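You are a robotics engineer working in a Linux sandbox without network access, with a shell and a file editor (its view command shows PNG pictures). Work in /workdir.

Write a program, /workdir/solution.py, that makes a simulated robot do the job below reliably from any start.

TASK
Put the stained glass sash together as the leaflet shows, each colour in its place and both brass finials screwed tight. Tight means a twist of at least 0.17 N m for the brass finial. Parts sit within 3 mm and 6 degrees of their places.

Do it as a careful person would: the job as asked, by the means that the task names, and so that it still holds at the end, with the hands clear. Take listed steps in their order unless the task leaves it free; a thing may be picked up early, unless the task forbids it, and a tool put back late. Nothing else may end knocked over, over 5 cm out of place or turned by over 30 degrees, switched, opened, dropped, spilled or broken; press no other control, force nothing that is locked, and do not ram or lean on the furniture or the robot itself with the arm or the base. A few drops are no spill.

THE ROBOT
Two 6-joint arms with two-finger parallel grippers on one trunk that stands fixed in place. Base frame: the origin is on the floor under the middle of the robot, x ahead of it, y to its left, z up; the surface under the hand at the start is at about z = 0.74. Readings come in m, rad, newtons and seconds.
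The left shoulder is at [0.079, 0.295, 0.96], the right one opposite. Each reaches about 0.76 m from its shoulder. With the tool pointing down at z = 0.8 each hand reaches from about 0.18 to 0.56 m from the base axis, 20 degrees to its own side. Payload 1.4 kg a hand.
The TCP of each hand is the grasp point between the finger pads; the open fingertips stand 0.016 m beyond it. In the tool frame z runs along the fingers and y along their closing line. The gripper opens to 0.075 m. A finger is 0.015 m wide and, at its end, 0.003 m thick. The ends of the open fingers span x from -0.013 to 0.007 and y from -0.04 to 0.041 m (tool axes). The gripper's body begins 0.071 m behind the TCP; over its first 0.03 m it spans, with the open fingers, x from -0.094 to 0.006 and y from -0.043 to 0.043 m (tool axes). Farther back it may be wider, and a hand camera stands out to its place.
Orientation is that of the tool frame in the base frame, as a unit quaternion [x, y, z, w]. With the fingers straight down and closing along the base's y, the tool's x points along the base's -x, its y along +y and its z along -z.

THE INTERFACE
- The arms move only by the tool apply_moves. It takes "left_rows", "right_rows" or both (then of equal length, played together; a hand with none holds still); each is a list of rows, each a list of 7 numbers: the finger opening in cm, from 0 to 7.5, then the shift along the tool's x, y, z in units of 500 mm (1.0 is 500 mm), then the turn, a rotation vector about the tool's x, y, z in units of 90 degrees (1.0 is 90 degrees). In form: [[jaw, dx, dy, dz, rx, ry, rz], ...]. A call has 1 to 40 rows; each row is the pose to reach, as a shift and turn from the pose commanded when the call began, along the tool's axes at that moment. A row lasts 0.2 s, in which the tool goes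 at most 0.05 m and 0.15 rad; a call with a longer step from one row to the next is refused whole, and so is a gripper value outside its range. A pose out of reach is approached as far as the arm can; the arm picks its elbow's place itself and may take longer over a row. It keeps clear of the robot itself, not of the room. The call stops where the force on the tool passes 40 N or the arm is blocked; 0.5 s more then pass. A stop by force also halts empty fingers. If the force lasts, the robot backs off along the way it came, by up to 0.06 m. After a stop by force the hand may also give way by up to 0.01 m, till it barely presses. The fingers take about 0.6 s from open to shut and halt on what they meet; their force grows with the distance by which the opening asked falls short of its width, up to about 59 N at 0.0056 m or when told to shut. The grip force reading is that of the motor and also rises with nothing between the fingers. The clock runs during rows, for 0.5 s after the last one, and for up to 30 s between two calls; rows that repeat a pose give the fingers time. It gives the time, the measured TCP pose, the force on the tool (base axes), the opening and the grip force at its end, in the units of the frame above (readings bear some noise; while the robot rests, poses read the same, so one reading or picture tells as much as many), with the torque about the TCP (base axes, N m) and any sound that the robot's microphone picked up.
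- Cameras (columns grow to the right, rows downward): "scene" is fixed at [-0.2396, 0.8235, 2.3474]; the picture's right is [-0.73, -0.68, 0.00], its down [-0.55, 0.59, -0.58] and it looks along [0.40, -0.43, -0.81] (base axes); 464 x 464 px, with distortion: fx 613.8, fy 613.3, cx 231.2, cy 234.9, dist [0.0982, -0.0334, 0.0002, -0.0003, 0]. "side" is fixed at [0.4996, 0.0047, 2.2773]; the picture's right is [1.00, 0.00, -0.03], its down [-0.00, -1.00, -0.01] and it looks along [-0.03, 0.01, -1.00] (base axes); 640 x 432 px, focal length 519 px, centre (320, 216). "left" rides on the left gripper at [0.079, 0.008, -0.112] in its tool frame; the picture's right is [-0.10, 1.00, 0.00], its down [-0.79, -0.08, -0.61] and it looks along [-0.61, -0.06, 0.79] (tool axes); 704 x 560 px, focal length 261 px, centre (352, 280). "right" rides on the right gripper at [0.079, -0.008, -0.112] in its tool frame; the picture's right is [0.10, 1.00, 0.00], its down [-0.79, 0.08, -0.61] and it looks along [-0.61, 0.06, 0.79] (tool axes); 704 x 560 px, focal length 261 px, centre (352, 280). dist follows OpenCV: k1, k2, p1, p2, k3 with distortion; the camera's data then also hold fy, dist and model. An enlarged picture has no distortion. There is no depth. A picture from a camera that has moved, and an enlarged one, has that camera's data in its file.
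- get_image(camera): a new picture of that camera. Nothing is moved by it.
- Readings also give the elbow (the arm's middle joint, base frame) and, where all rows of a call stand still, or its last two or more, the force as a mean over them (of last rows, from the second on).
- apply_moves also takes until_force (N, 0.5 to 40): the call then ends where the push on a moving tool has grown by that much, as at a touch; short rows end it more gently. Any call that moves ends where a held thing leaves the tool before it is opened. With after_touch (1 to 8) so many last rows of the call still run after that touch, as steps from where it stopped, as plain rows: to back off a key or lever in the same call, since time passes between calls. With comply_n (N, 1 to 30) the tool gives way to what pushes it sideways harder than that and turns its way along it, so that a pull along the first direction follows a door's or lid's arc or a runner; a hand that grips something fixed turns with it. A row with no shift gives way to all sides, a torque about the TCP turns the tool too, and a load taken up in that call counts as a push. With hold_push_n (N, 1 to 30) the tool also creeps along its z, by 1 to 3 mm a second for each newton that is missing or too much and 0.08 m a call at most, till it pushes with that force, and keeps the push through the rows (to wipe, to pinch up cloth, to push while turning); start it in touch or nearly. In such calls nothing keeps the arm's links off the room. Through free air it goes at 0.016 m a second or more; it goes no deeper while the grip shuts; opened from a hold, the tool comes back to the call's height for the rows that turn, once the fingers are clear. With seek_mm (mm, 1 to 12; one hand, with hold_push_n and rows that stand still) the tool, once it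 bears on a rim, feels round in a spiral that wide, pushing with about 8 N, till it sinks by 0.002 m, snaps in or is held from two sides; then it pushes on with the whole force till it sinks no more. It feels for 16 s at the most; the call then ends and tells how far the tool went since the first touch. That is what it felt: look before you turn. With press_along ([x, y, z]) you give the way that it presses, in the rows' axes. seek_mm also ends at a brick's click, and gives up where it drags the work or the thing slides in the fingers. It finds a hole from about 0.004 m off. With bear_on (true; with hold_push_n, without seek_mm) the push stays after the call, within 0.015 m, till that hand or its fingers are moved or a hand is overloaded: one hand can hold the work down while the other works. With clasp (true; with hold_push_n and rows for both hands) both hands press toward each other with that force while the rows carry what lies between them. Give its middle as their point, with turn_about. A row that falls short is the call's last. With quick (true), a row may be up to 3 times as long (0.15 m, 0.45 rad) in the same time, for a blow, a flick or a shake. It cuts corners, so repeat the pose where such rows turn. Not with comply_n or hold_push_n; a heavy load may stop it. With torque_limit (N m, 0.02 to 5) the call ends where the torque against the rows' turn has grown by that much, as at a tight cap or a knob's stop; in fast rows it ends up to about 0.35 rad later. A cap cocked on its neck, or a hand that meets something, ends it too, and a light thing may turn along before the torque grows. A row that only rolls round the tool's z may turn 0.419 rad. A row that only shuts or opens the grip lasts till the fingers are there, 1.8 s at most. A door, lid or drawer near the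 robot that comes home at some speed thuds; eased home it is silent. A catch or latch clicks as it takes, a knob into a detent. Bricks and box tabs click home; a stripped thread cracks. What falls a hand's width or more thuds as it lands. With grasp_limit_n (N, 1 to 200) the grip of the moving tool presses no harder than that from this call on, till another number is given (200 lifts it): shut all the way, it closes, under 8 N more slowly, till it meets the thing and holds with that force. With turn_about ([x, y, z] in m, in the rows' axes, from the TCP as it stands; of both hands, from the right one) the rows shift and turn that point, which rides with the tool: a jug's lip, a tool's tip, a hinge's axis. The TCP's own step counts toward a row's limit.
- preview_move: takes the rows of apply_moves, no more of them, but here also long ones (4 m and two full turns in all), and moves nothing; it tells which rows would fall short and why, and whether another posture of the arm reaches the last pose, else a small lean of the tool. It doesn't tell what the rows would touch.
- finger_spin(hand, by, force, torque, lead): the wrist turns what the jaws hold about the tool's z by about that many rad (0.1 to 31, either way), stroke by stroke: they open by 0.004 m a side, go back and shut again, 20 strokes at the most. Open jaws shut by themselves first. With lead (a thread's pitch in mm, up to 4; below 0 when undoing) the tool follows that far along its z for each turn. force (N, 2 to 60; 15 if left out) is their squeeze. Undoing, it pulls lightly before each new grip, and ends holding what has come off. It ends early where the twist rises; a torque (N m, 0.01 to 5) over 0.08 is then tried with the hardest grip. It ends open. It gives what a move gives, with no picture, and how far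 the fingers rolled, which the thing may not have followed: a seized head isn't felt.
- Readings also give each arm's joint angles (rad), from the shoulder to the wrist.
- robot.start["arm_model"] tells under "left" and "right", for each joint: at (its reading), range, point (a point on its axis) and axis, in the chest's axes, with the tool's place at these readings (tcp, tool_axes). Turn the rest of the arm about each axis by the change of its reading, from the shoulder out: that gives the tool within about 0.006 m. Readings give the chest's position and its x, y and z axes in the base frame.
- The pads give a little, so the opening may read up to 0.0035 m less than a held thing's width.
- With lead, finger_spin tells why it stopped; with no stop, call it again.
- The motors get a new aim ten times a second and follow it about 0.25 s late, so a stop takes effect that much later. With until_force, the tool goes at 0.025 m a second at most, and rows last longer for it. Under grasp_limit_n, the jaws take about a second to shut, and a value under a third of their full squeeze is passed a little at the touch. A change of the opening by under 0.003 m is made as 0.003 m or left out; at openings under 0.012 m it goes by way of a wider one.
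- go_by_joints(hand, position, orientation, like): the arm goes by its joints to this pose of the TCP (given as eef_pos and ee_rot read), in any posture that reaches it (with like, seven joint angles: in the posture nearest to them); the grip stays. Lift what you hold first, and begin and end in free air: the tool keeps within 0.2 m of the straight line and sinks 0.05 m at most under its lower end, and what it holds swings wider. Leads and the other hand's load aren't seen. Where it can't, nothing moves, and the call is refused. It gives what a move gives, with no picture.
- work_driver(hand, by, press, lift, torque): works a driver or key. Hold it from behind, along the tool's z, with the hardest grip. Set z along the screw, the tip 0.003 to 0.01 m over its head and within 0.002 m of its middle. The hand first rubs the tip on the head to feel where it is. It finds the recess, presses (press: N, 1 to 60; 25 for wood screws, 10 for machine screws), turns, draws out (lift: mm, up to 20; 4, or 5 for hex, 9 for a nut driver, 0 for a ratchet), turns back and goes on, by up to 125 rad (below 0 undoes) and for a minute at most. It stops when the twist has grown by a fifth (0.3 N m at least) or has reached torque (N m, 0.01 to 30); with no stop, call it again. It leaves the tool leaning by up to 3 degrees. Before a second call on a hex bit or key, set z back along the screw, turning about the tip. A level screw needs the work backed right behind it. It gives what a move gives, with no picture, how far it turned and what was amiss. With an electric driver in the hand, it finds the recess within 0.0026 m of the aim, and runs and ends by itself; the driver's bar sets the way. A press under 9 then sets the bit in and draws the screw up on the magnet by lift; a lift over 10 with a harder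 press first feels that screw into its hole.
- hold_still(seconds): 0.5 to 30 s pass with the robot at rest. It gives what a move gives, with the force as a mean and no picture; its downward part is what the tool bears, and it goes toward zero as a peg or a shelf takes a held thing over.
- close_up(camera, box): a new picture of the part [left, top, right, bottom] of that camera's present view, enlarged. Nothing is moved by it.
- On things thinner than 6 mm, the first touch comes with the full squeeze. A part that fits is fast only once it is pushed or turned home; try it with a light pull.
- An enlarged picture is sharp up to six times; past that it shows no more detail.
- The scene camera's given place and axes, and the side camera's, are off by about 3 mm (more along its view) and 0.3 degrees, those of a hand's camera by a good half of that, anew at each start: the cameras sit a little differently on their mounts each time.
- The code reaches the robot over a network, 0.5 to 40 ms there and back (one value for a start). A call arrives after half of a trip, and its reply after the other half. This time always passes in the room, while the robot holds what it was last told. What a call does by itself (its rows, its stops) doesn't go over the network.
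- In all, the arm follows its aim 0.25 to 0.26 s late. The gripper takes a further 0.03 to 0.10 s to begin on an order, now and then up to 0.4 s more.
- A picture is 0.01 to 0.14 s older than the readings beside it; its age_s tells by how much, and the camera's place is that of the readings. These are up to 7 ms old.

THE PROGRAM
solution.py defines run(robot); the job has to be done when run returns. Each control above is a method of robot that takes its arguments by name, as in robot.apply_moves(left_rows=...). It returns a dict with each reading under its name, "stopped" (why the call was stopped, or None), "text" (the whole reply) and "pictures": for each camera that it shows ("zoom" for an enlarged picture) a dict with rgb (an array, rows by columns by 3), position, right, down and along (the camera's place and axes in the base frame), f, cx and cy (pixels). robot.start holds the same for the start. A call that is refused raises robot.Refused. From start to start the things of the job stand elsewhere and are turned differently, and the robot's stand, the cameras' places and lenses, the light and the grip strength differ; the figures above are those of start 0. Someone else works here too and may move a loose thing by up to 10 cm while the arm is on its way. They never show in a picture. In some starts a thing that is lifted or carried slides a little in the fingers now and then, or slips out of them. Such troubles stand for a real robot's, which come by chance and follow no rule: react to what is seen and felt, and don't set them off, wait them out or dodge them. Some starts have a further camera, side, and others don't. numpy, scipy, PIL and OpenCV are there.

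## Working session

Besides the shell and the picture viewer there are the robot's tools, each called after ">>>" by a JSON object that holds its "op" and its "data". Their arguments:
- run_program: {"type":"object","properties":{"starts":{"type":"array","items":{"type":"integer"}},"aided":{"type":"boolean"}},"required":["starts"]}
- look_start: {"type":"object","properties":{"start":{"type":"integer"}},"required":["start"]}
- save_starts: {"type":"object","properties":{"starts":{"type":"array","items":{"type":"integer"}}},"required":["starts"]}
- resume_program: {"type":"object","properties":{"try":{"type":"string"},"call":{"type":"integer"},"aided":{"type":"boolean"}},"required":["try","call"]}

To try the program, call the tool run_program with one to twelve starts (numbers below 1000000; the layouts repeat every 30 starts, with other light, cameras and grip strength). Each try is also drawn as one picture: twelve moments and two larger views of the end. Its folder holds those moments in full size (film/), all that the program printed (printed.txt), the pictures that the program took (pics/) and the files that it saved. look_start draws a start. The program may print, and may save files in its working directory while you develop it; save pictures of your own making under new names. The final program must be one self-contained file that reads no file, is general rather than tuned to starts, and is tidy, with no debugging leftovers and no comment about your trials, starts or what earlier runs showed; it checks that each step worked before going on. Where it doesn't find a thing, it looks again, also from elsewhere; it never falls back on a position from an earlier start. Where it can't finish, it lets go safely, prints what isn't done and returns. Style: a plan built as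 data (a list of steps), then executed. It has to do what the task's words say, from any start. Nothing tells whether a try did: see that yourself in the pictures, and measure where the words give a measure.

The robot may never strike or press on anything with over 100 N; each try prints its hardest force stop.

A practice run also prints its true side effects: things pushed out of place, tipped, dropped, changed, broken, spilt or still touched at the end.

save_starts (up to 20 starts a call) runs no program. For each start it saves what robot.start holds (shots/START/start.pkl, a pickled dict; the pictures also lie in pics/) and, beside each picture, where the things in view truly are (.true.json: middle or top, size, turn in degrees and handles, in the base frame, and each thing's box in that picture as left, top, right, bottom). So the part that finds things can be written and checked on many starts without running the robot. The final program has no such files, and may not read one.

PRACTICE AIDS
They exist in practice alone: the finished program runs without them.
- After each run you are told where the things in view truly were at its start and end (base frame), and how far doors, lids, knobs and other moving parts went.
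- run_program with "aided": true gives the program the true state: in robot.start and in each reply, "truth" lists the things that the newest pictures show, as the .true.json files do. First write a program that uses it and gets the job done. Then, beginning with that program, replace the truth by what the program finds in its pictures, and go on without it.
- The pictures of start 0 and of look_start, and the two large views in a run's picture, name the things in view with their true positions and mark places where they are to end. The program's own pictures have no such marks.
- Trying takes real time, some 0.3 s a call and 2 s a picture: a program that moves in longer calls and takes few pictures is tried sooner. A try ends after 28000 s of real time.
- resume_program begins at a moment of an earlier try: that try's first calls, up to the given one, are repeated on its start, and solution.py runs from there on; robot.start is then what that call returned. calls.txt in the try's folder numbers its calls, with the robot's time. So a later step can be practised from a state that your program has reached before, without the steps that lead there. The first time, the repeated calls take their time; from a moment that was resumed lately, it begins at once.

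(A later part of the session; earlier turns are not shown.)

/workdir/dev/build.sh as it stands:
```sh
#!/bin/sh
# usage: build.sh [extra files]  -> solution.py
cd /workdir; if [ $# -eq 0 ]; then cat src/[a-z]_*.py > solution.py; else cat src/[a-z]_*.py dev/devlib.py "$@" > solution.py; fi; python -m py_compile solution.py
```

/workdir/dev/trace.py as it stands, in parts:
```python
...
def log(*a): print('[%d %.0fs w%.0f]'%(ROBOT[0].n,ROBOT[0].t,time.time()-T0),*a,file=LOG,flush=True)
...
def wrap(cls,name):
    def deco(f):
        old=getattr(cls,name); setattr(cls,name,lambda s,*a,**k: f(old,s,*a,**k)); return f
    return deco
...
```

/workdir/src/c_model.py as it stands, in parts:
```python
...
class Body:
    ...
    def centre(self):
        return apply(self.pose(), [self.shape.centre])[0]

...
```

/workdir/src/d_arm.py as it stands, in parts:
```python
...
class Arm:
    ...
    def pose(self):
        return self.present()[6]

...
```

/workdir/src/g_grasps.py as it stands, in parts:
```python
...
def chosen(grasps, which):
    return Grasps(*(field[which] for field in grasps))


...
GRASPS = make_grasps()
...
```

```bash
cd /workdir && sed -n 261,500p src/i_plan.py
```

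```text
    def handy(self, body, goals, worlds):
        """Those poses on the table that keep clear of everything in each of these worlds; the handier ones first."""
        points = apply(goals, body.shape.skin[::1 + len(body.shape.skin) // 30])
        points[..., 2] = TABLE_Z + 4 * MM
        room = np.min([gaps(points, 0.02, without(world, body)) + 0.02 for world in worlds], axis=0)
        reach = np.min([np.abs(np.linalg.norm(goals[:, :2, 3] - arm_base(hand)[:2], axis=1) - 0.37) for hand in SIDE], axis=0)
        costs = 4 * reach - 20 * room + np.abs(goals[:, 1, 3]) + self.random.uniform(0, 0.4, len(goals))
        usable = np.flatnonzero((room > 0.022) & (self.scene.inside_table(points).min(axis=1) > 0.03))
        return goals[usable[np.argsort(costs[usable])]]

    def errand(self, step, part, now, later, reserved):
        """A move, to be made now, that brings a part nearer to being fitted when the table looks as it will later."""
        def fitted_from(goal):
            return cost_of(self.fitting(step, part, {**later, part: goal}))

        def taken_from(goal):
            return min(self.taking_costs(arm, part, grasps, {**now, part: goal}, square_costs, 2).min() for arm in fitters)

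        grasps = GRASPS[part.kind]
        square_costs = np.where(grasps.rough, np.inf, grasps.costs)
        fitters = [arm for arm in self.scene.arms if np.isfinite(self.seat_costs(arm, step, later[self.frame])).any()]
        for worlds, worth in (([now, {**later, **reserved}], fitted_from), ([now], taken_from)):
            for rest in ways_to_lay(part.kind, now[part]):
                goals = self.free_places(part, rest, worlds)
                near = [np.linalg.norm(goals[:, :2, 3] - arm_base(arm.hand)[:2], axis=1) < 0.53 for arm in fitters]
                move = self.carrying(part, now, goals[np.any(near, axis=0)], lambda goal: worth(at_rest(part.kind, goal)), enough=3)
                if move:
                    return move
        return None

    def shelving(self, step, part, standing, in_hand=False):
        """The best way to stand a fallen part in a free slot from which it can be fitted, or first turned; or None."""
        (grasps, stances), ways = ways_to_raise(part, standing[part]), []
        slots = [(holder, slot) for holder in self.scene.all(SHELVES[part.kind]) for _, slot in CONTENTS[holder.kind]
                 if gaps(apply(standing[holder] @ slot, [[0, 0, 0.03]])[None], 0, without(standing, part))[0] > 0]
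        for arm in self.scene.arms:
            costs = grasps.costs if in_hand else self.taking_costs(arm, part, grasps, standing, grasps.costs, 60)
            for (holder, slot), stance in itertools.product(slots, stances) if np.isfinite(costs).any() else []:
                after = {**standing, part: standing[holder] @ slot @ stance}
                total = self.reach_costs(arm, after[part], grasps, after, 0.04, costs, 1)
                if np.isfinite(total).any():
                    ways.append((Carry(part, arm, chosen(grasps, total.argmin()), slot @ stance, total.min(), holder), after))
        return next((way for way, after in sorted(ways, key=lambda pair: pair[0].cost)
                     if self.fitting(step, part, after) or on_its_side(part, after[part]) and self.shelving(step, part, after)), None)

    def raising(self, step, part, now):
        """A move for a pane or an upright that has fallen: it is stood in a slot, or it or a holder is first put where that can be done."""
        def putting(body, goals, grasps=None, in_hand=False):
            return self.carrying(body, now, goals, lambda goal: cost_of(self.shelving(step, part, moved(now, body, goal), in_hand)), grasps)

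        def places_for(holder):
            if holder.kind == "rack":
                return self.places_near(holder, now, np.arange(-90, 91, 30) * DEG)
            return self.free_places(holder, np.eye(4), [now]) if len(riders(now, holder)) == 1 else []

        rest = rest_of(part.kind, now[part])
        if self.shelving(step, part, now, in_hand=True):
            return self.shelving(step, part, now) or putting(part, self.free_places(part, rest, [now]), ways_to_raise(part, rest)[0])
        return first_of(putting(holder, places_for(holder), in_hand=True) for holder in self.scene.all(SHELVES[part.kind]))

    def least_taking_cost(self, part, standing):
        grasps = ways_to_raise(part, standing[part])[0] if part.kind in SHELVES else GRASPS[part.kind]
        return min(self.taking_costs(arm, part, grasps, standing, grasps.costs, 2).min() for arm in self.scene.arms)

    def dragging(self, part, now, world):
        """For a part that no hand can take in that world, a way to drag it to where one can."""
        def taken_from(goal):
            return self.least_taking_cost(part, {**now, part: at_rest(part.kind, goal)})

        if np.isfinite(self.least_taking_cost(part, world)):
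            return None
        return self.carrying(part, now, self.places_near(part, now, [0]), taken_from, presses(part.kind, rest_of(part.kind, now[part])), 5)

    def station(self, rack, jobs, standing):
        """The nearest place for a rack from which its panes can be fitted with ease, or else the first few of them."""
        nearer, aside, yaw = grid(np.arange(0, 0.22, 0.01), np.arange(-0.09, 0.091, 0.015), (-0.25, 0, 0.25)).T
        order = np.argsort(np.hypot(nearer, 1.3 * aside) + 0.1 * np.abs(yaw))
        goals = (shift(np.column_stack([-nearer, aside, 0 * yaw])) @ standing[rack] @ turn(Z, yaw))[order]
        points, start, others = apply(goals, rack.shape.skin[::4]), apply(standing[rack], rack.shape.skin[::4]), without(standing, rack)
        on_the_way = np.min([gaps(start + share * (points - start), 0, others) for share in (0.25, 0.5, 0.75)], axis=0)
        goals = goals[(gaps(points, 0, others) > 0.015) & (on_the_way > 0.012) & (self.scene.inside_table(points).min(axis=1) > 0.02)]
        easy = []
        for step, pane in jobs:
            able = {arm: np.isfinite(self.seat_costs(arm, step, standing[self.frame])).any(axis=0) for arm in self.scene.arms}
            easy.append(np.any([(posture_costs(arm.solve(goals[:, None] @ pane.relative() @ GRASPS[pane.kind].poses[k][::1 + k.sum() // 20]))
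                                 < 0.1).any(axis=1) for arm, k in able.items()], axis=0))
        for count in range(len(jobs), 0, -1):
            for goal in goals[np.all(easy[:count], axis=0)][:60:2]:
                if all(self.fitting(step, pane, moved(standing, rack, goal)) for step, pane in jobs[:count]):
                    return goal
        return None

    def sliding(self, rack, standing, goals):
        """A way to slide a rack to one of the goals; where its cleats are out of reach, to draw it nearer by the top of a pane."""
        hooks, T = GRASPS["hooked pane"], standing[rack]
        hooks = chosen(hooks, gaps(apply(T, hooks.points)[:, None], 0, standing) < 0)
        nearer = T @ shift(np.outer((0.07, 0.055, 0.04), -np.sign(T[0, 1]) * Y))
        nearer = nearer[gaps(apply(nearer, rack.shape.skin), 0, without(standing, rack)) > 0.01]
        far = goals[0, 0, 3] < T[0, 3] - 0.04
        return self.carrying(rack, standing, goals) or far and self.carrying(rack, standing, nearer, grasps=hooks)

    def jobs(self, steps, standing):
        """Gives each step its part: of a kind, the farther left a part stands, the farther left its seat."""
        parts = {}
        for kind in {step.kind for step in steps}:
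            loose = sorted((body for body in self.scene.all(kind) if body.carrier is not self.frame), key=lambda b: standing[b][1, 3])
            parts.update(zip(sorted((step for step in steps if step.kind == kind), key=lambda step: step.x), loose))
        return [(step, parts[step]) for step in steps]

    def heavy_move(self, body, goal, now):
        """A way to bring a rack or the frame to its goal, or part of the way where no one grasp will do."""
        def clear(goals):
            return goals[gaps(apply(goals, body.shape.skin), 0, without(now, body)) > 8 * MM]

        if not len(clear(goal[None])):
            return None
        if body is not self.frame:
            return self.sliding(body, now, goal[None])
        goals = goal @ twists_of("frame")[:1 + (len(riders(now, body)) == 1)]
        way = min(map(as_twist, inverse(now[body]) @ goals), key=lambda twist: abs(twist[5]))
        stages = now[body] @ [as_pose(way * np.repeat(shares, 3)) for shares in grid((0.7, 0.5, 0.3), (0.5, 0, 1))]
        return self.carrying(body, now, goals, enough=2) or np.linalg.norm(way[:3]) > 0.15 and self.carrying(body, now, clear(stages))

    def spare_blocks(self, standing):
        """The block isn't needed any more once both uprights are in the frame."""
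        def is_in(upright):
            return np.allclose((inverse(standing[self.frame]) @ standing[upright])[1:3, 3], [0, STEPS[0].z * MM], atol=0.01)

        return self.scene.all("block") if all(map(is_in, self.scene.all("upright"))) else []

    def targets(self, site, jobs, now):
        """Where the frame and the racks have to go, as far as they aren't there, and the room to be kept free for that."""
        targets, reserved, bare = {}, {}, without(now, *[part for _, part in jobs if not part.carrier])
        if not np.allclose(site, now[self.frame]):
            targets[self.frame] = reserved[Placed(self.frame.shape, (self.frame, None))] = site
            way = self.heavy_move(self.frame, site, bare)
            if way and (slides(self.frame, way.grasp) or not arrives(way, site)):
                reserved.update(swept(self.frame, now[self.frame], way.goal))
        bare = moved(bare, self.frame, site)
        for rack in self.scene.all("rack"):
            panes = [(step, pane) for step, pane in jobs if pane.carrier is rack and not on_its_side(pane, now[pane])]
            if all(self.fitting(step, pane, without(bare, *self.scene.all("block"))) for step, pane in panes):
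                continue
            goal = self.station(rack, panes, bare)
            if self.spare_blocks(now) and (goal is None or not self.heavy_move(rack, goal, bare)):
                goal = self.station(rack, panes, without(bare, *self.spare_blocks(now)))
            if goal is not None:
                targets[rack] = goal
                reserved.update(swept(rack, now[rack], goal))
        return targets, reserved

    def next_move(self, site, jobs, now, targets, reserved, given_up):
        """The light things are moved first, while the middle of the table is free. One that can't be taken is given up
        till its neighbours have made room, and dragged if that doesn't help."""
        later = now
        for body, goal in targets.items():
            later = moved(later, body, goal)
        for block in self.spare_blocks(now):
            if is_near(block, now, reserved, 0.012):
                return self.carrying(block, now, self.free_places(block, np.eye(4), [now, {**later, **reserved}]))
        for step, part in jobs:
            loose = part not in given_up and (not part.carrier or on_its_side(part, now[part]))
            if loose and (is_near(part, now, reserved, 0.014) or not self.fitting(step, part, later)):
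                move = self.raising(step, part, now) if part.kind in SHELVES else self.errand(step, part, now, later, reserved)
                move = move or self.dragging(part, now, {part: now[part]})
                if not move:
                    given_up.add(part)
                    reserved.update(elbow_room(part, now[part]))
                return move or self.next_move(site, jobs, now, targets, reserved, given_up) or self.dragging(part, now, now)
            later = {**later, part: site @ seat_of(step)}
        return first_of(self.heavy_move(body, goal, now) for body, goal in reversed(targets.items()))

    def preparation(self, site, jobs, now):
        """The moves that make room and bring the parts in reach and the frame to the site, and the table after them."""
        (targets, reserved), moves, given_up = self.targets(site, jobs, now), [], set()
        while len(moves) < 16 and (move := self.next_move(site, jobs, now, targets, reserved, given_up)):
            moves.append(move)
            goal = now[move.holder] @ move.goal if move.holder else at_rest(move.body.kind, move.goal)
            now = moved(now, move.body, site if arrives(move, site) and move.body is self.frame else goal)
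            if move.body is self.frame and not arrives(move, site):
                targets, reserved = self.targets(site, jobs, now)
            elif move.body.kind != "rack" or not move.grasp.rough:
                targets.pop(move.body, None)
                reserved = {key: T for key, T in reserved.items() if key.name[0] is not move.body}
            given_up = {part for _, part in jobs if sum(other.body is part for other in moves) > 3}
        return moves, now

    def rehearse(self, site, jobs, now):
        """The moves to be made now for a site, and how many steps stay in doubt even if more is moved when their turn comes."""
        (moves, now), doubtful = self.preparation(site, jobs, now), 0
        if not np.allclose(site, now[self.frame]):
            return moves, len(jobs)
        for number, (step, part) in enumerate(jobs):
            if not self.fitting(step, part, now):
                now = self.preparation(site, jobs[number:], now)[1] if number else now
                doubtful += 0.01 if self.fitting(step, part, now) else 1
            now = {**now, part: site @ seat_of(step)}
        return moves, doubtful

    def sites(self, standing):
        """Places for the frame, the most promising first."""
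        x, y, yaw = grid(np.arange(0.33, 0.455, 0.01), np.arange(-0.1, 0.101, 0.0125), np.arange(70, 111, 10) * DEG).T
        sites = shift(np.column_stack([x, y, 0 * x + TABLE_Z])) @ turn(Z, yaw)
        points = apply(sites, self.frame.shape.skin[self.frame.shape.skin[:, 2] < 0.01][::2])
        costs = 12 * np.abs(x - 0.37) + 6 * np.abs(y) + 1.5 * np.abs(yaw - np.pi / 2)
        costs[self.scene.inside_table(points).min(axis=1) < 0.02] = np.inf
        for body, T in without(standing, self.frame).items():
            if body.carrier is None:
                room = gaps(points, 0.02, {body: T}) + 0.02
                costs += np.where(room < 0.012, np.inf, 30 * (0.05 - room)) if body.kind in FIXTURES else 0.4 * (room < 0.012) + 0.3 * (room < 0.035)
        tried = np.zeros((0, 3))
        for k in np.argsort(costs)[:np.isfinite(costs).sum()]:
            if np.all(np.linalg.norm((tried - [x[k], y[k], yaw[k]]) * [1, 1, 0.12], axis=1) > 0.024):
                tried = np.vstack([tried, [x[k], y[k], yaw[k]]])
                yield sites[k]

    def serves(self, site, steps):
        """Whether the seats of these steps are in reach with the frame at that site, and the finials can be turned there."""
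        arms = self.scene.arms
        return (all(any(len(stroke_angles(arm, site @ seat_of(step))) > 15 for arm in arms) for step in STEPS[-2:])
                and all(any(np.isfinite(self.seat_costs(arm, step, site)).any() for arm in arms) for step in steps))

    def best_preparation(self, steps, earlier_site):
        """A site for the frame, and the moves that make things ready for these steps there. The frame stays if it can."""
        now, plans, errors = self.scene.poses(), [], shift([[0, 0, 0], [0.005, 0.005, 0], [0.005, -0.005, 0]])
        sites = itertools.chain((site for site in (now[self.frame], earlier_site) if self.serves(site, steps)),
                                (site for site in self.sites(now) if all(self.serves(T, steps) for T in errors @ site)))
        for site in itertools.islice(sites, 8):
            moves, doubtful = self.rehearse(site, self.jobs(steps, now), now)
            plans.append((doubtful, site, moves))
            if doubtful < 1:
                break
        if not plans:
            raise Trouble("there is no room for the frame")
        return min(plans, key=lambda plan: plan[0])[1:]
```

```bash
cd /workdir && cat src/k_work.py
```

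```text
# ---------------------------------------------------------------------------------------------------------------------
# Handling: taking a part, setting it down, setting it into a seat, and screwing a finial down.

PECKS = np.array([[0, 0], [0, 0], [0.7, 0], [-0.7, 0], [0, 0.6], [0, -0.6], [1.4, 0], [-1.4, 0]]) * MM
EMPTY, STROKE_OPENING, DRAG_PRESS = 1.2 * MM, 36 * MM, 5
Stroke = namedtuple("Stroke", "grip pace torque")
RUNNING_STROKE, FIRM_STROKE, PITCH = Stroke(25, 0.04, 0.22), Stroke(45, 0.008, 0.24), 1 * MM


def is_tight(strokes):
    """Judges by the firm strokes, newest first, each as the height before it and whether it reached the torque. A tight finial
    lies on the head rail and has stopped the hand twice, or has sunk no more in five strokes."""
    heights, stops = zip(*strokes) if strokes else ((), ())
    return sum(stops[:2]) == 2 and heights[0] < 0.25 * MM or len(heights) > 4 and heights[0] < 2.5 * MM and heights[4] - heights[0] < 0.2 * MM


def squared(body, local, grasp):
    """The pose that a body takes in the hand when the fingers press it square and into their middle."""
    across = local[1, :3]
    if body.kind == "finial" and abs(across[2]) < 0.8:
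        across = unit(across * [1, 1, 0])
    else:
        across = np.sign(across) * (np.abs(across) == np.abs(across).max())
    point, axis = apply(local, [grasp.points])[0], np.cross(local[:3, :3] @ across, Y)
    return shift(point * [1, 0, 1]) @ turn(unit(axis), np.arcsin(np.linalg.norm(axis))) @ shift(-point) @ local


def backed_off(tool, length):
    return shift(length * way_out(tool)) @ tool


class Fitting:
    """A part on its way to a goal in a holder. Its seat is the middle of its underside there, in the holder's axes."""

    def __init__(self, step, arm, part, holder, goal):
        box = apply(goal, part.shape.box)
        self.step, self.arm, self.part, self.holder, self.goal = step, arm, part, holder, goal
        self.socket, self.length = shift([*box[:, :2].mean(axis=0), box[:, 2].min()]), np.ptp(box[:, 0]) / 2
        self.twist, self.lever = inverse(self.socket) @ goal, max(0.03, self.length)
        self.entry, self.inside = step.entry * MM, step.inside * MM

    def seat(self, height=0.0):
        return self.holder.pose() @ self.socket @ shift(height * Z)

    def tool(self, height, aside=(0, 0)):
        return self.seat(height) @ shift([*aside, 0]) @ self.twist @ inverse(self.part.relative())

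    def foot(self):
        return (self.part.relative() @ inverse(self.twist))[:3, 3]

    def height(self):
        return (inverse(self.seat()) @ self.part.pose() @ inverse(self.twist))[2, 3]

    def slant(self):
        return np.arccos(min(1, (inverse(self.seat()) @ self.part.pose() @ inverse(self.twist))[2, 2]))

    def release(self):
        """The height down to which the hand can follow the part."""
        grasp, fall = self.twist @ inverse(self.part.relative()), self.step.fall * MM
        return fall and min(lowest_heights(self.step, grasp[None], self.arm.width + 3 * MM)[0], fall)

    def spots(self):
        """The places to look at closely, each as the corners of a box."""
        boxes = [span(0.02, x * MM) for x in (-STUD_X, STUD_X)] if self.step.kind == "head rail" else [span(2 * self.length)]
        return [apply(self.seat(self.entry), grid(xs, span(0.02), (-0.005, 0.02))) for xs in boxes]


class Worker(Surveyor):
    def __init__(self, robot):
        super().__init__(robot)
        self.frame = self.groups[0][0]
        self.planner, self.origins, self.whereabouts = Planner(self.scene, self.frame), {}, {}

    def settle(self, arm, target, point=FINGERTIP, within=0.7 * MM, yaw_weight=0.04):
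        """Steers till a point of the tool is over its place."""
        for _ in range(4):
            miss, twist = arm.miss(target, point), as_twist(target @ inverse(arm.pose()))[3:]
            if np.linalg.norm(miss * [1, 1, 0.25]) < within and np.linalg.norm(twist * [0.04, 0.04, yaw_weight]) < within:
                break
            arm.steer(target, point, yaw_weight)

    def take(self, way):
        """Closes a hand on a body, looking at it on the way."""
        arm, body, grasp = way.arm, way.body, way.grasp
        if min(hand_gaps(arm, arm.q[None], opening, self.scene.poses())[0] for opening in (0, grasp.openings)) < 8 * MM:
            self.travel(arm, REST)
        arm.jaw = arm.width = grasp.openings
        self.travel(arm, arm.solve(backed_off(body.pose() @ grasp.poses, 0.045), margin=0.7))
        for length in (0.016, 0):
            expected = inverse(arm.pose()) @ body.pose() @ grasp.poses
            spot = apply(body.pose(), grasp.points + grid(*[span(min(0.12, 2 * body.shape.radius))] * 3))
            self.locate([body], [arm], [spot], hidden=not length)
            surprise = as_twist(inverse(arm.pose() @ expected) @ body.pose() @ grasp.poses)
            if np.linalg.norm(surprise * np.repeat([1, 0.05], 3)) > 8 * MM + length / 2:
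                raise Trouble(f"the {body} stands a little elsewhere")
            arm.glide(backed_off(body.pose() @ grasp.poses, length))
        self.settle(arm, body.pose() @ grasp.poses, within=1.2 * MM)
        self.origins.setdefault(body, (body.carrier, body.relative()))
        if body.kind == "rack":
            arm.grip(grasp.widths - 2.5 * MM * (not grasp.rough), 12)
        else:
            arm.grip(0)
        if not -3 * MM < arm.width - grasp.widths < 3 * MM + 8 * MM * grasp.rough or arm.width < EMPTY < grasp.widths:
            arm.grip(grasp.openings)
            raise Lost(body)
        self.whereabouts[body] = [(body.carrier, body.relative())]
        local = inverse(arm.pose()) @ body.pose()
        body.put(arm, local if slides(body, grasp) else squared(body, local, grasp), doubt(0.3, 0.3))
        unsettle(body, 4 if grasp.rough else 1.5)
        if not grasp.widths:
            arm.burden = [(5, LINKS[5] + FINGERTIP, -DRAG_PRESS / 9.81)]
        elif not slides(body, grasp):
            arm.burden = [(5, LINKS[5] + apply(body.relative(), [body.shape.centre])[0], MASSES[body.kind.split()[-1]])]

    def extract(self, arm, body):
        """Lifts a held part straight up till it is free, or as far as the arm can."""
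        lifts = shift(np.arange(0.01, 0.17, 0.005)[:, None] * Z)
        lifts = lifts[:1 + np.sum(~np.isnan(arm.solve(lifts[1:] @ arm.pose(), margin=0.3)).any(axis=1))]
        free = gaps(apply(lifts @ body.pose(), body.shape.skin), 0, self.scene.poses([body])) > 8 * MM
        arm.trace((lifts @ arm.pose())[:np.r_[free, True].argmax() + 1], 0.008, learn=False)

    def let_go(self, arm, opening):
        arm.burden = []
        arm.follow([arm.q], 0.01, learn=False)
        arm.grip(opening)

    def set_down(self, arm, tool, opening):
        """Lowers what a hand holds onto the table, lets go, and looks where it has come to rest."""
        body, tool = self.scene.held(arm), shift(-1.5 * MM * Z) @ tool
        arm.glide(tool, 0.006, learn=False)
        arm.steer(tool, FINGERTIP, learn=False)
        T = at_rest(body.kind, body.pose())
        self.let_go(arm, opening)
        body.put(None, T)
        body.jog(2, 2)
        self.whereabouts.pop(body)
        self.withdraw(arm, way_out(arm.pose()))
        self.locate([body], [arm], leeway=1)

    def carry(self, way):
        """Takes a body and sets it down on the table."""
        arm, body, grasp, level = way.arm, way.body, way.grasp, stays_level(way.body, way.grasp)
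        path = self.planner.level_path(arm, body, grasp, self.scene.poses(), way.goal) if level else way.goal[None]
        if path is None:
            raise Trouble(f"there is no free way for the {body}")
        load = apply(inverse(grasp.poses), load_points(self.scene, body))
        if arm_gaps(arm, arm.solve(path @ grasp.poses, margin=0), arm.other.balls(), load).min() < ARMS_APART + 0.08:
            self.travel(arm.other, REST)
        self.take(way)
        tool = way.goal @ (grasp.poses if level or grasp.rough else inverse(body.relative()))
        if level:
            arm.glide(path[0] @ grasp.poses, 0.006, learn=False)
            arm.trace(path @ grasp.poses, 0.008, learn=False)
        else:
            self.extract(arm, body)
            self.travel(arm, arm.solve(shift(0.02 * Z) @ tool, margin=0.5))
            if not grasp.rough:
                self.locate([body], [arm])
                tool = way.goal @ inverse(body.relative())
        self.set_down(arm, tool, grasp.openings)

    def align(self, fitting, eyes, height):
        """Brings the part over its entry, by eye."""
        arm = fitting.arm
        for _ in range(3):
            self.settle(arm, fitting.tool(height), fitting.foot(), 0.6 * MM, fitting.lever)
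            foreseen = fitting.tool(height)
            self.locate([fitting.part, fitting.holder], eyes, fitting.spots(), leeway=0.5)
            if np.linalg.norm(apply(inverse(foreseen) @ fitting.tool(height), [fitting.foot()]) - fitting.foot()) < 1.2 * MM:
                break

    def is_square(self, fitting, eyes):
        """Looks whether the part has stayed upright; one that rests on a rim with one end turns in the fingers instead."""
        with contextlib.suppress(Lost):
            self.locate([fitting.part, fitting.holder], eyes, fitting.spots(), leeway=1)
        return fitting.slant() < 4 * DEG

    def enter(self, fitting, eyes, start, aside, pushes):
        """Lowers the part in short steps till it is inside; where it sticks, pushes and wiggles it. Tells whether it got in."""
        arm, foot, stalls = fitting.arm, fitting.foot(), 0
        self.settle(arm, fitting.tool(start, aside), foot, 0.4 * MM, fitting.lever)
        while fitting.height() > fitting.inside:
            before = fitting.height()
            caught = before < fitting.entry - 2 * MM
            if stalls < 2:
                arm.steer(fitting.tool(before - (3.5 + 2 * stalls) * MM, aside), foot, fitting.lever, learn=False)
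            elif (stalls < 4 and pushes or stalls < 6 and caught) and (stalls > 2 or self.is_square(fitting, eyes)):
                arm.press(-min(3 * stalls - 2, 7) * Z + caught * (-1) ** stalls * min(stalls, 4) * fitting.seat()[:3, 0], foot)
            else:
                return False
            stalls = 0 if before - fitting.height() > (1 if stalls < 2 else 2.5) * MM else stalls + 1
        return self.is_square(fitting, eyes)

    def lower(self, fitting):
        """Lowers the part as far as the hand can follow it. Tells whether it got deep enough to be let go."""
        arm, end = fitting.arm, fitting.release()
        for _ in range(6):
            before = fitting.height()
            if before < end + 1.5 * MM:
                break
            arm.glide(fitting.tool(max(end, before - 0.04)), 0.007, learn=False)
            if before - fitting.height() < 1 * MM:
                arm.press(-6 * Z, fitting.foot())
                if before - fitting.height() < 2 * MM:
                    break
        return fitting.height() < max(end + 4 * MM, 0.7 * fitting.entry)

    def insert(self, fitting):
        """Brings a held part to its seat, watched by the other hand's camera, and lets it go in there."""
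        arm, part, holder = fitting.arm, fitting.part, fitting.holder
        self.travel(arm, arm.solve(fitting.tool(fitting.entry + 0.022), margin=0.5))
        busy = arm.solve(np.array([fitting.tool(fitting.entry), fitting.tool(fitting.release())]), margin=0)
        eyes = [arm] + self.watch(arm.other, np.vstack(fitting.spots()), busy, arm.pose()[:3, 1])
        self.locate([part, holder], eyes, [corners(part, holder)])
        self.align(fitting, eyes, fitting.entry + (15 if fitting.step.fall or fitting.entry > 0.06 else 7) * MM)
        self.whereabouts[part].insert(0, (holder, fitting.goal))
        start = fitting.entry + 3 * MM
        for attempt, aside in enumerate(PECKS):
            if self.enter(fitting, eyes, start, aside, attempt > 1) and self.lower(fitting):
                break
            start = min(fitting.entry, fitting.height() + fitting.length * fitting.slant() + 2 * MM) + 3 * MM
            arm.glide(fitting.tool(start + 2 * MM), 0.005, learn=False)
            self.locate([part, holder], eyes, fitting.spots(), leeway=1)
        else:
            raise Trouble(f"the {part} doesn't go in")
        self.let_go(arm, arm.width + 13 * MM)
        part.put(*self.whereabouts.pop(part)[0], doubt([0.5, 0.5, 3], 0.7))
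        self.withdraw(arm, Z)
        self.locate([part], [arm] + self.watch(arm.other, corners(part), along=arm.pose()[:3, 1]), leeway=1.5)

    def transfer(self, way, step):
        """Takes a part and sets it into a holder."""
        self.take(way)
        self.extract(way.arm, way.body)
        self.insert(Fitting(step, way.arm, way.body, way.holder, way.goal))

    def twist(self, arm, tools, grip, pace, torque):
        """Grips a finial, turns it through these poses and lets go. Tells whether the torque was reached on the way."""
        self.settle(arm, tools[0], within=1 * MM)
        arm.grip(0, grip)
        if abs(arm.width - 24 * MM) > 3 * MM:
            raise Trouble("the fingers didn't close on the finial")
        try:
            arm.trace(shift(-1 * MM * Z) @ tools[1:], pace, learn=False, torque_limit=torque)
        except Stopped:
            pass
        reason = arm.reply["stopped"] or ""
        arm.grip(STROKE_OPENING)
        return "torque grew" in reason

    def screw(self, step, finial):
        """Runs a finial down its stud in strokes; just over the head rail, goes on with slow, firm ones till it is tight."""
        arm, angles = max(((arm, stroke_angles(arm, self.frame.pose() @ seat_of(step))) for arm in self.arms), key=lambda pair: len(pair[1]))
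        if len(angles) < 10:
            raise Trouble("no hand reaches the finial")
        fitting = Fitting(step, arm, finial, self.frame, seat_of(step, -THREAD * MM))
        turns = turn(Z, angles) @ FINIAL_GRASP
        arm.jaw = arm.width = STROKE_OPENING
        self.travel(arm, arm.solve(fitting.seat(0.035) @ turns[0], margin=0.5))
        eyes = [arm] + self.watch(arm.other, fitting.spots()[0], arm.solve(fitting.seat() @ turns[::6], margin=0), arm.pose()[:3, 0])
        self.locate([finial, self.frame], eyes, fitting.spots(), leeway=1.5)
        arm.glide(fitting.seat(fitting.height()) @ turns[0])
        stopped, firm_strokes = False, []
        for _ in range(1200 // len(angles)):
            height = fitting.height()
            free_run = np.sum(angles[0] - angles < 2 * np.pi * (height - 0.5 * MM) / PITCH)
            firm = stopped or free_run < 10
            tools = fitting.seat(height) @ turns[:12 if firm else free_run]
            stopped = self.twist(arm, tools, *(FIRM_STROKE if firm else RUNNING_STROKE))
            firm_strokes = [(height, stopped), *firm_strokes] if firm else []
            if is_tight(firm_strokes):
                return self.withdraw(arm, Z)
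            reached = np.argmax(np.trace(inverse(arm.pose()) @ tools, axis1=1, axis2=2))
            arm.trace(tools[reached::-1], 0.09, quick=True)
            finial.loosen(doubt([0, 0, 1], 0))
            self.locate([finial, self.frame], eyes, fitting.spots(), leeway=1)
        raise Trouble("the finial doesn't get tight")
```

```bash
cd /workdir && cat src/l_main.py; cat scratch/out_a.txt scratch/out_b.txt
```

```text
# ---------------------------------------------------------------------------------------------------------------------
# The job: its tasks, what is done when one of them fails, and the plan.

Task = namedtuple("Task", "words action arguments")
ATTEMPTS = 12


class Builder(Worker):
    def __init__(self, robot):
        super().__init__(robot)
        self.site, self.seated = np.eye(4), {}

    def open_steps(self):
        return [step for step in STEPS if step not in self.seated or self.seated[step].carrier is not self.frame]

    def prepare(self):
        """Brings the frame to where the hands reach its seats, and the parts to where they can be taken. Where a rough grasp
        leaves a thing isn't known beforehand, so the rest is then planned anew."""
        for _ in range(8):
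            self.site, moves = self.planner.best_preparation(self.open_steps(), self.site)
            for move in moves:
                if move.holder:
                    self.transfer(move, SHELVING)
                else:
                    self.carry(move)
                if move.grasp.rough:
                    break
            else:
                return

    def fetch(self, step):
        """The way to take a step's part and set it in; where there is none, things are moved first."""
        for gap in LEAST_GAPS:
            standing, self.planner.least_gap = self.scene.poses(), gap
            parts = [part for other, part in self.planner.jobs(self.open_steps(), standing) if other.kind == step.kind]
            way = first_of(self.planner.fitting(step, part, standing) for part in parts)
            if way:
                return way
            self.prepare()
        raise Trouble(f"no hand can bring the {step.kind} to its seat")

    def sits(self, step):
        T = inverse(seat_of(step)) @ self.seated[step].relative()
        return np.linalg.norm(T[:2, 3]) < 2.5 * MM and T[2, 3] < 2.5 * MM and T[2, 2] > np.cos(5 * DEG)

    def install(self, step):
        """Sets a part into the frame and sees that it sits there. One that was left stuck is drawn out and set in again."""
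        if step in self.open_steps():
            way = self.fetch(step)
            self.seated[step] = way.body
        else:
            part = self.seated[step]
            self.locate([part], self.watch_any(part), leeway=1.5)
            way = not self.sits(step) and self.planner.fitting(step, part, self.scene.poses())
        if way:
            self.transfer(way, step)
        if not self.sits(step):
            raise Trouble(f"the {step.kind} doesn't sit in its place")

    def tighten(self, step):
        self.screw(step, self.seated[step])

    def put_back(self, body):
        """Brings a rack or the block back to where it stood, in stages if need be."""
        home = self.origins[body][1]
        x, y, yaw = grid(*[np.arange(-0.03, 0.031, 0.006)] * 2, (0, -0.2, 0.2)).T
        order = np.argsort(np.hypot(x, y) + 0.03 * np.abs(yaw))
        goals = (home @ shift(np.column_stack([x, y, 0 * x])) @ turn(Z, yaw))[order[np.hypot(x, y)[order] < 0.031]]
        for gap in LEAST_GAPS:
            away, standing, self.planner.least_gap = as_twist(inverse(home) @ body.pose()), self.scene.poses(), gap
            if np.linalg.norm(away[:3]) < 0.04 and abs(away[5]) < 24 * DEG:
                return
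            way = self.planner.carrying(body, standing, goals) or self.planner.carrying(body, standing, between(home, body.pose(), 8)[:5])
            if way:
                self.carry(way)
        raise Trouble(f"the {body} isn't back in its place")

    def tidy(self):
        for body in self.scene.all("rack") + self.scene.all("block"):
            if body in self.origins:
                self.put_back(body)
        for arm in self.arms:
            self.travel(arm, REST)

    def put_away(self, arm, body):
        """Gets rid of what a hand holds: back into its holder, or onto the table."""
        holder, local = self.whereabouts[body][-1]
        if body.kind in LEVEL_LOADS:
            return self.set_down(arm, at_rest(body.kind, body.pose()) @ inverse(body.relative()), arm.width + 16 * MM)
        self.extract(arm, body)
        if holder:
            try:
                return self.insert(Fitting(SHELVING, arm, body, holder, local))
            except Lost:
                self.extract(arm, body)
        places = self.planner.free_places(body, rest_of(body.kind, local) if not holder else np.eye(4), [self.scene.poses()])
        tools = np.vstack([local[None][:not holder], places[:300]]) @ inverse(body.relative())
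        q = arm.solve(shift([[[0, 0, 0]], [[0, 0, 0.02]]]) @ tools, margin=0.5)
        for k in np.flatnonzero(~np.isnan(q).any(axis=(0, 2))):
            if hand_gaps(arm, q[:, k], arm.width + 16 * MM, self.scene.poses([body]), 3 * MM).min() > 0:
                self.travel(arm, q[1, k])
                return self.set_down(arm, tools[k], arm.width + 16 * MM)
        raise Trouble(f"there is no place to put the {body}")

    def refind(self, body, places):
        """Looks for a body in the places where it may be, and failing that all over the table."""
        for carrier, local in places:
            body.put(carrier, local, doubt(1, 1) * bool(carrier))
            eyes = self.watch_any(body)
            try:
                if eyes:
                    return self.locate([body], eyes, leeway=1.5, needed=PROVEN / SEEN_WELL)
            except Lost:
                pass
        self.lose(body)

    def recover(self, trouble):
        """Empties and frees the hands, and finds again what has been moved or dropped."""
        lost = {}
        if isinstance(trouble, Lost) and not isinstance(trouble.body.carrier, Arm):
            lost = {body: [(body.carrier, body.relative())] for body in (trouble.body.carrier, trouble.body) if body}
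        for arm in self.arms:
            body = self.scene.held(arm)
            if body:
                if body.kind != "rack":
                    arm.grip(0)
                if arm.width > EMPTY:
                    self.put_away(arm, body)
                    continue
                arm.burden, lost[body] = [], self.whereabouts.pop(body)
                body.put(*lost[body][-1], doubt(1, 1))
            if hand_gaps(arm, arm.q[None], 0, self.scene.poses())[0] < 0.012:
                arm.grip(max(arm.jaw, arm.width + 10 * MM * (arm.jaw == 0)))
                self.withdraw(arm, way_out(arm.pose()))
        for body, places in lost.items():
            if body in self.scene.bodies:
                self.refind(body, places)
        self.look_round(0, True)

    def achieve(self, task):
        """Tries a task, and again after each failure has been dealt with. Tells whether it got done."""
        trouble = None
        for attempt in range(ATTEMPTS):
            try:
                if trouble:
                    self.recover(trouble)
                self.planner.variety = min(0.4 * attempt, 1.5)
                task.action(self, *task.arguments)
                return True
            except (Trouble, ValueError, IndexError) as failure:
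                trouble = failure
                print(f"Couldn't {task.words} yet: {trouble}.")
        return False

    def give_up(self):
        """Lets go of what is still held and clears the hands, as far as that can be done safely."""
        self.missing = []
        self.achieve(Task("empty the hands", Builder.recover, [None]))
        self.achieve(PLAN[-1])


PLAN = [
    Task("find the parts", Builder.survey, []),
    Task("bring the frame and the parts in reach", Builder.prepare, []),
    *[Task(f"set in the {step.kind} at {step.x} mm", Builder.install, [step]) for step in STEPS if step.kind != "finial"],
    *[Task(f"{words} the finial at {step.x} mm", action, [step]) for step in STEPS if step.kind == "finial"
      for words, action in (("put on", Builder.install), ("tighten", Builder.tighten))],
    Task("put the racks back and clear the hands", Builder.tidy, []),
]


def run(robot):
    builder = Builder(robot)
    for number, task in enumerate(PLAN):
        if not builder.achieve(task):
            builder.give_up()
            print("Not done:", "; ".join(task.words for task in PLAN[number:]))
            return
    print("The sash is put together and both finials are tight.")
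```

```bash
cd /workdir && cat dev/trace.py | head -80; cat scratch/out_a.txt scratch/out_b.txt; cat scratch/lg.sh
```

```text
import io,traceback,functools
LOG=open('log.txt','w') if 'Stub' not in globals() else sys.stdout
SAVE_OVERLAYS=False
class Counted:
    def __init__(s,robot,n=0): s.__dict__.update(robot=robot,n=n,start=robot.start,Refused=robot.Refused,t=0,last=None)
    def __getattr__(s,name):
        f=getattr(s.robot,name)
        def call(**k):
            s.n+=1; w=time.time(); r=f(**k); s.t=r.get('t',s.t); s.last=r; a=STATS.setdefault(name,[0,0,0]); a[0]+=1; a[1]+=round(time.time()-w,2); a[2]+=len(k.get('left_rows') or k.get('right_rows') or [])
            txt=r.get('text','')
            extra=[l for l in txt.split('\n') if not l.startswith(('t:','left_','right_','chest ')) and l.strip() and 'joints allow' not in l] if name not in ('get_image','close_up') else []
            if extra: log('   !',name,' | '.join(extra)[:400])
            return r
        return call
STATS={}; ROBOT=[None]; T0=time.time()
def log(*a): print('[%d %.0fs w%.0f]'%(ROBOT[0].n,ROBOT[0].t,time.time()-T0),*a,file=LOG,flush=True)
class Pk(pickle.Pickler):
    def persistent_id(s,o):
        if o is ROBOT[0]: return 'robot'
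        if isinstance(o,np.ndarray) and o.dtype==np.uint8 and o.ndim==3: return ('png',cv2.imencode('.jpg',o,[cv2.IMWRITE_JPEG_QUALITY,97])[1].tobytes())
        if isinstance(o,Shape): return 'shape:'+next(k for k,v in SHAPES.items() if v is o)
        if isinstance(o,type) and globals().get(o.__name__) is o: return 'class:'+o.__name__
class Upk(pickle.Unpickler):
    def persistent_load(s,p): return cv2.imdecode(np.frombuffer(p[1],np.uint8),1) if p[0]=='png' else ROBOT[0] if p=='robot' else SHAPES[p[6:]] if p[:6]=='shape:' else globals()[p[6:]]
def dump(obj,name):
    try: Pk(open(name,'wb')).dump(obj)
    except Exception as e: log('dump failed',repr(e))
def load(name):
    o=Upk(open(name,'rb')).load()
    if hasattr(o,'planner'): o.planner.least_gap=LEAST_GAPS[0]; o.planner.falls={}; o.planner.seats={}
    return o
def wrap(cls,name):
    def deco(f):
        old=getattr(cls,name); setattr(cls,name,lambda s,*a,**k: f(old,s,*a,**k)); return f
    return deco
FITS=[]; _fit=fit
def fit(scene,views,bodies,**k):
    r=_fit(scene,views,bodies,**k); FITS.append((views,r)); return r
def in_seat(fitting): return tw(inverse(fitting.seat())@fitting.part.pose()@inverse(fitting.twist))
@wrap(Hands,'locate')
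def _(old,s,bodies,arms,*a,**k):
    FITS.clear(); before=[b.pose() for b in bodies]; rel=[b.relative() for b in bodies]; ok=False
    saved=s.scene.save()
    try: r=old(s,bodies,arms,*a,**k); ok=True; return r
    finally:
        log('  look' if ok else '  LOST',''.join(a.hand[0] for a in arms),'; '.join('%s %s d%s'%(b,'/'.join('%.2f'%r.get(b,-1) for _,r in FITS),tw(inverse(T)@b.relative()).round(1)) for b,T in zip(bodies,rel)))
        if FITS and (SAVE_OVERLAYS or not ok):
            for i,v in enumerate(FITS[0][0]): overlay(s.scene,v,'o%04d_%d.jpg'%(ROBOT[0].n,i))
        if FITS and (SAVE_OVERLAYS or not ok): dump((s.scene,saved,bodies,FITS[0][0]),'loc_%04d.pkl'%ROBOT[0].n)
@wrap(Worker,'take')
def _(old,s,way):
    log('take',way.body,way.arm,'grasp',tw(way.grasp.poses).round(0),'rough' if way.grasp.rough else '','at',way.body.centre().round(3)*100); old(s,way); log('  width %.1f force %.0f'%(way.arm.width*1000,way.arm.reply[way.arm.hand+'_gripper_force']))
@wrap(Worker,'settle')
def _(old,s,arm,target,point=FINGERTIP,*a,**k):
    n=ROBOT[0].n; m=arm.miss(target,point); old(s,arm,target,point,*a,**k); log('  settle',ROBOT[0].n-n,m*1000,'->',arm.miss(target,point)*1000,tw(target@inverse(arm.pose()))[3:])
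def traced(name):
    @wrap(Worker,name)
    def _(old,s,fitting,*a,**k):
        saved={n:getattr(Arm,n) for n in ('steer','press','glide')}; tr=[]
        for n,f in saved.items(): setattr(Arm,n,lambda a_,*b,f=f,n=n,**c: (f(a_,*b,**c),tr.append(('' if n=='steer' else n[0].upper())+'(%.1f %.1f %.1f)'%tuple(in_seat(fitting)[:3])))[0])
        r=None
        try: r=old(s,fitting,*a,**k); return r
        finally:
            for n,f in saved.items(): setattr(Arm,n,f)
            log('  '+name,r,' '.join(tr),in_seat(fitting)[3:].round(1))
traced('enter'); traced('lower')
def wrench(arm): return 'F',np.round(arm.reply[arm.hand+'_wrist_force'],1),'T',np.round(arm.reply[arm.hand+'_wrist_torque'],2)
@wrap(Worker,'twist')
def _(old,s,arm,tools,grip,*a):
    r=old(s,arm,tools,grip,*a); log('  twist',grip,r,'h %.1f'%((tools[0][2,3]-s.frame.pose()[2,3])/MM-183-20),'off',tw(inverse(tools[0])@arm.pose())[[0,1,2,5]].round(1)); return r
@wrap(Surveyor,'prove')
def _(old,s,t,v,T,fallen):
    FITS.clear(); r=old(s,t,v,T,fallen); b=t.group[0]
    if FITS and (r or fallen): log('  prove',b,r,(T[:2,3]*100).round(0),' '.join('/'.join('%.0f'%(100*f[1].get(x,0)) for x in t.group) for f in FITS),*([b.centre()*1000,b.pose()[2,:3]] if r and fallen else []))
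    if FITS and fallen: overlay(s.scene,FITS[-1][0][-1],'p%04d.jpg'%ROBOT[0].n)
    FITS.clear(); return r
@wrap(Surveyor,'hunt')
def _(old,s,g,v,l):
    FITS.clear(); r=old(s,g,v,l); b=g[0]
    if r: log('  hunt',b,g not in s.missing,' '.join('%.0f'%(100*f[1].get(b,0)) for f in FITS),b.centre()*1000,b.pose()[2,:3])
#!/bin/sh
# usage: lg.sh run [from] [to]
grep -v -e '^  File' -e '^    [a-zA-Z~^]' -e '^     ' -e 'joints allow a turn.*]$' /workdir/runs/$1*/log.txt | cut -c1-${W:-230} | awk -F'[][ ]' -v a=${2:-0} -v b=${3:-99999} '{n=($2+0>0)?$2+0:n} n>=a && n<=b'
```

```bash
cd /workdir && cat > dev/force_drag.py <<'EOF'
UPTO=2
GRASPS['cross bar']=chosen(GRASPS['cross bar'],GRASPS['cross bar'].widths<0.06)
@wrap(Worker,'carry')
def _(old,s,way):
    log('carry',way.body,'w%.0f'%(1000*way.grasp.widths),'from',way.body.centre().round(3),'to',way.goal[:3,3].round(3)); old(s,way); log('  carried to',way.body.centre().round(3),way.body.pose()[2,:3].round(2))
EOF
sh dev/build.sh dev/trace.py dev/full.py dev/force_drag.py && echo built; cat scratch/out_a.txt scratch/out_b.txt
```

```text
built
```

>>> {"op": "run_program", "data": {"starts": [375,405,435,465]}}

```text
start 375: the program ran to its end; ended at 314 s after 165 calls; force stops 0; side effects: none; picture: runs/039_start375/film.png
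truly, at the start (base frame, m): sash frame middle [0.661, 0.074, 0.837], turned -166.0 degrees; upright bar middle [0.51, 0.373, 0.828], turned -120.0 degrees; upright bar middle [0.571, 0.338, 0.828], turned -120.0 degrees; blue pane middle [0.471, 0.23, 0.778], turned -99.0 degrees; red pane middle [0.595, -0.309, 0.778], turned -112.0 degrees; blue pane middle [0.484, -0.265, 0.778], turned -112.0 degrees; yellow pane middle [0.54, -0.287, 0.778], turned -112.0 degrees; green pane middle [0.589, 0.212, 0.778], turned -99.0 degrees; yellow pane middle [0.53, 0.221, 0.778], turned -99.0 degrees; cross bar middle [0.479, -0.158, 0.747], turned 133.0 degrees; cross bar middle [0.346, 0.173, 0.747], turned 62.0 degrees; cross bar middle [0.714, -0.057, 0.747], turned -91.0 degrees; head rail middle [0.336, -0.041, 0.75], turned -96.0 degrees; brass finial middle [0.393, 0.271, 0.752], turned 111.0 degrees; brass finial middle [0.548, -0.13, 0.752], turned -109.0 degrees; mullion block middle [0.541, 0.356, 0.751], turned -120.0 degrees
truly, at the end (base frame, m): sash frame middle [0.373, -0.076, 0.837], turned -91.0 degrees; upright bar middle [0.51, 0.373, 0.828], turned -120.0 degrees; upright bar middle [0.571, 0.338, 0.828], turned -120.0 degrees; blue pane middle [0.443, 0.217, 0.778], turned -99.0 degrees; red pane middle [0.577, -0.31, 0.778], turned -112.0 degrees; blue pane middle [0.465, -0.265, 0.778], turned -112.0 degrees; yellow pane middle [0.521, -0.288, 0.778], turned -112.0 degrees; green pane middle [0.562, 0.199, 0.778], turned -99.0 degrees; yellow pane middle [0.502, 0.208, 0.778], turned -99.0 degrees; cross bar middle [0.399, -0.44, 0.747], turned 92.0 degrees; cross bar middle [0.346, 0.173, 0.747], turned 62.0 degrees; cross bar middle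 [0.338, -0.544, 0.747], turned -54.0 degrees; head rail middle [0.482, 0.5, 0.75], turned 21.0 degrees; brass finial middle [0.393, 0.271, 0.752], turned 111.0 degrees; brass finial middle [0.548, -0.13, 0.752], turned -109.0 degrees; pane rack middle [0.521, -0.288, 0.75], turned -112.0 degrees
done 2 of 19 troubles 1 ["74:the cross bar isn't where it was"]

start 405: the program ran to its end; ended at 300 s after 144 calls; force stops 0; side effects: none; picture: runs/039_start405/film.png
truly, at the start (base frame, m): sash frame middle [0.661, 0.074, 0.837], turned -166.0 degrees; upright bar middle [0.51, 0.373, 0.828], turned -120.0 degrees; upright bar middle [0.571, 0.338, 0.828], turned -120.0 degrees; blue pane middle [0.471, 0.23, 0.778], turned -99.0 degrees; red pane middle [0.595, -0.309, 0.778], turned -112.0 degrees; blue pane middle [0.484, -0.265, 0.778], turned -112.0 degrees; yellow pane middle [0.54, -0.287, 0.778], turned -112.0 degrees; green pane middle [0.589, 0.212, 0.778], turned -99.0 degrees; yellow pane middle [0.53, 0.221, 0.778], turned -99.0 degrees; cross bar middle [0.479, -0.158, 0.747], turned 133.0 degrees; cross bar middle [0.346, 0.173, 0.747], turned 62.0 degrees; cross bar middle [0.714, -0.057, 0.747], turned -91.0 degrees; head rail middle [0.336, -0.041, 0.75], turned -96.0 degrees; brass finial middle [0.393, 0.271, 0.752], turned 111.0 degrees; brass finial middle [0.548, -0.13, 0.752], turned -109.0 degrees; mullion block middle [0.541, 0.356, 0.751], turned -120.0 degrees
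truly, at the end (base frame, m): sash frame middle [0.371, -0.075, 0.837], turned -91.0 degrees; upright bar middle [0.51, 0.373, 0.828], turned -120.0 degrees; upright bar middle [0.571, 0.338, 0.828], turned -120.0 degrees; blue pane middle [0.445, 0.23, 0.778], turned -99.0 degrees; red pane middle [0.577, -0.307, 0.778], turned -112.0 degrees; blue pane middle [0.466, -0.263, 0.778], turned -112.0 degrees; yellow pane middle [0.522, -0.285, 0.778], turned -112.0 degrees; green pane middle [0.563, 0.211, 0.778], turned -99.0 degrees; yellow pane middle [0.504, 0.221, 0.778], turned -99.0 degrees; cross bar middle [0.418, -0.4, 0.747], turned 135.0 degrees; cross bar middle [0.346, 0.173, 0.747], turned 62.0 degrees; cross bar middle [0.695, -0.058, 0.75], turned -89.0 degrees; head rail middle [0.42, -0.519, 0.75], turned 138.0 degrees; brass finial middle [0.393, 0.271, 0.752], turned 111.0 degrees; brass finial middle [0.548, -0.13, 0.752], turned -109.0 degrees; pane rack middle [0.521, -0.285, 0.75], turned -112.0 degrees
done 2 of 19 troubles 1 ["71:the cross bar isn't where it was"]

start 435: the program ran to its end; ended at 329 s after 164 calls; force stops 0; side effects: none; picture: runs/039_start435/film.png
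truly, at the start (base frame, m): sash frame middle [0.661, 0.074, 0.837], turned -166.0 degrees; upright bar middle [0.51, 0.373, 0.828], turned -120.0 degrees; upright bar middle [0.571, 0.338, 0.828], turned -120.0 degrees; blue pane middle [0.471, 0.23, 0.778], turned -99.0 degrees; red pane middle [0.595, -0.309, 0.778], turned -112.0 degrees; blue pane middle [0.484, -0.265, 0.778], turned -112.0 degrees; yellow pane middle [0.54, -0.287, 0.778], turned -112.0 degrees; green pane middle [0.589, 0.212, 0.778], turned -99.0 degrees; yellow pane middle [0.53, 0.221, 0.778], turned -99.0 degrees; cross bar middle [0.479, -0.158, 0.747], turned 133.0 degrees; cross bar middle [0.346, 0.173, 0.747], turned 62.0 degrees; cross bar middle [0.714, -0.057, 0.747], turned -91.0 degrees; head rail middle [0.336, -0.041, 0.75], turned -96.0 degrees; brass finial middle [0.393, 0.271, 0.752], turned 111.0 degrees; brass finial middle [0.548, -0.13, 0.752], turned -109.0 degrees; mullion block middle [0.541, 0.356, 0.751], turned -120.0 degrees
truly, at the end (base frame, m): sash frame middle [0.38, -0.078, 0.837], turned -91.0 degrees; upright bar middle [0.51, 0.373, 0.828], turned -120.0 degrees; upright bar middle [0.571, 0.338, 0.828], turned -120.0 degrees; blue pane middle [0.443, 0.231, 0.778], turned -99.0 degrees; red pane middle [0.581, -0.309, 0.778], turned -112.0 degrees; blue pane middle [0.469, -0.265, 0.778], turned -112.0 degrees; yellow pane middle [0.525, -0.287, 0.778], turned -112.0 degrees; green pane middle [0.561, 0.213, 0.778], turned -99.0 degrees; yellow pane middle [0.502, 0.222, 0.778], turned -99.0 degrees; cross bar middle [0.419, -0.401, 0.747], turned 135.0 degrees; cross bar middle [0.346, 0.173, 0.747], turned 62.0 degrees; cross bar middle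 [0.693, -0.059, 0.75], turned -88.0 degrees; head rail middle [0.401, 0.422, 0.75], turned 39.0 degrees; brass finial middle [0.354, 0.494, 0.752], turned 154.0 degrees; brass finial middle [0.548, -0.13, 0.752], turned -109.0 degrees; pane rack middle [0.525, -0.287, 0.75], turned -112.0 degrees
done 2 of 19 troubles 1 ["70:the cross bar isn't where it was"]

start 465: the program ran to its end; ended at 374 s after 186 calls; force stops 0; side effects: none; picture: runs/039_start465/film.png
truly, at the start (base frame, m): sash frame middle [0.661, 0.074, 0.837], turned -166.0 degrees; upright bar middle [0.51, 0.373, 0.828], turned -120.0 degrees; upright bar middle [0.571, 0.338, 0.828], turned -120.0 degrees; blue pane middle [0.471, 0.23, 0.778], turned -99.0 degrees; red pane middle [0.595, -0.309, 0.778], turned -112.0 degrees; blue pane middle [0.484, -0.265, 0.778], turned -112.0 degrees; yellow pane middle [0.54, -0.287, 0.778], turned -112.0 degrees; green pane middle [0.589, 0.212, 0.778], turned -99.0 degrees; yellow pane middle [0.53, 0.221, 0.778], turned -99.0 degrees; cross bar middle [0.479, -0.158, 0.747], turned 133.0 degrees; cross bar middle [0.346, 0.173, 0.747], turned 62.0 degrees; cross bar middle [0.714, -0.057, 0.747], turned -91.0 degrees; head rail middle [0.336, -0.041, 0.75], turned -96.0 degrees; brass finial middle [0.393, 0.271, 0.752], turned 111.0 degrees; brass finial middle [0.548, -0.13, 0.752], turned -109.0 degrees; mullion block middle [0.541, 0.356, 0.751], turned -120.0 degrees
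truly, at the end (base frame, m): sash frame middle [0.363, -0.076, 0.837], turned -91.0 degrees; upright bar middle [0.51, 0.373, 0.828], turned -120.0 degrees; upright bar middle [0.571, 0.338, 0.828], turned -120.0 degrees; blue pane middle [0.442, 0.215, 0.778], turned -98.0 degrees; red pane middle [0.578, -0.308, 0.778], turned -112.0 degrees; blue pane middle [0.466, -0.264, 0.778], turned -112.0 degrees; yellow pane middle [0.522, -0.286, 0.778], turned -112.0 degrees; green pane middle [0.561, 0.198, 0.778], turned -98.0 degrees; yellow pane middle [0.501, 0.206, 0.778], turned -98.0 degrees; cross bar middle [0.419, -0.381, 0.747], turned 158.0 degrees; cross bar middle [0.346, 0.173, 0.747], turned 62.0 degrees; cross bar middle [0.357, -0.521, 0.747], turned -131.0 degrees; head rail middle [0.399, 0.423, 0.75], turned 43.0 degrees; brass finial middle [0.34, 0.534, 0.752], turned -167.0 degrees; brass finial middle [0.548, -0.13, 0.752], turned -109.0 degrees; pane rack middle [0.522, -0.286, 0.75], turned -112.0 degrees
done 2 of 19 troubles 1 ["73:the cross bar isn't where it was"]
```

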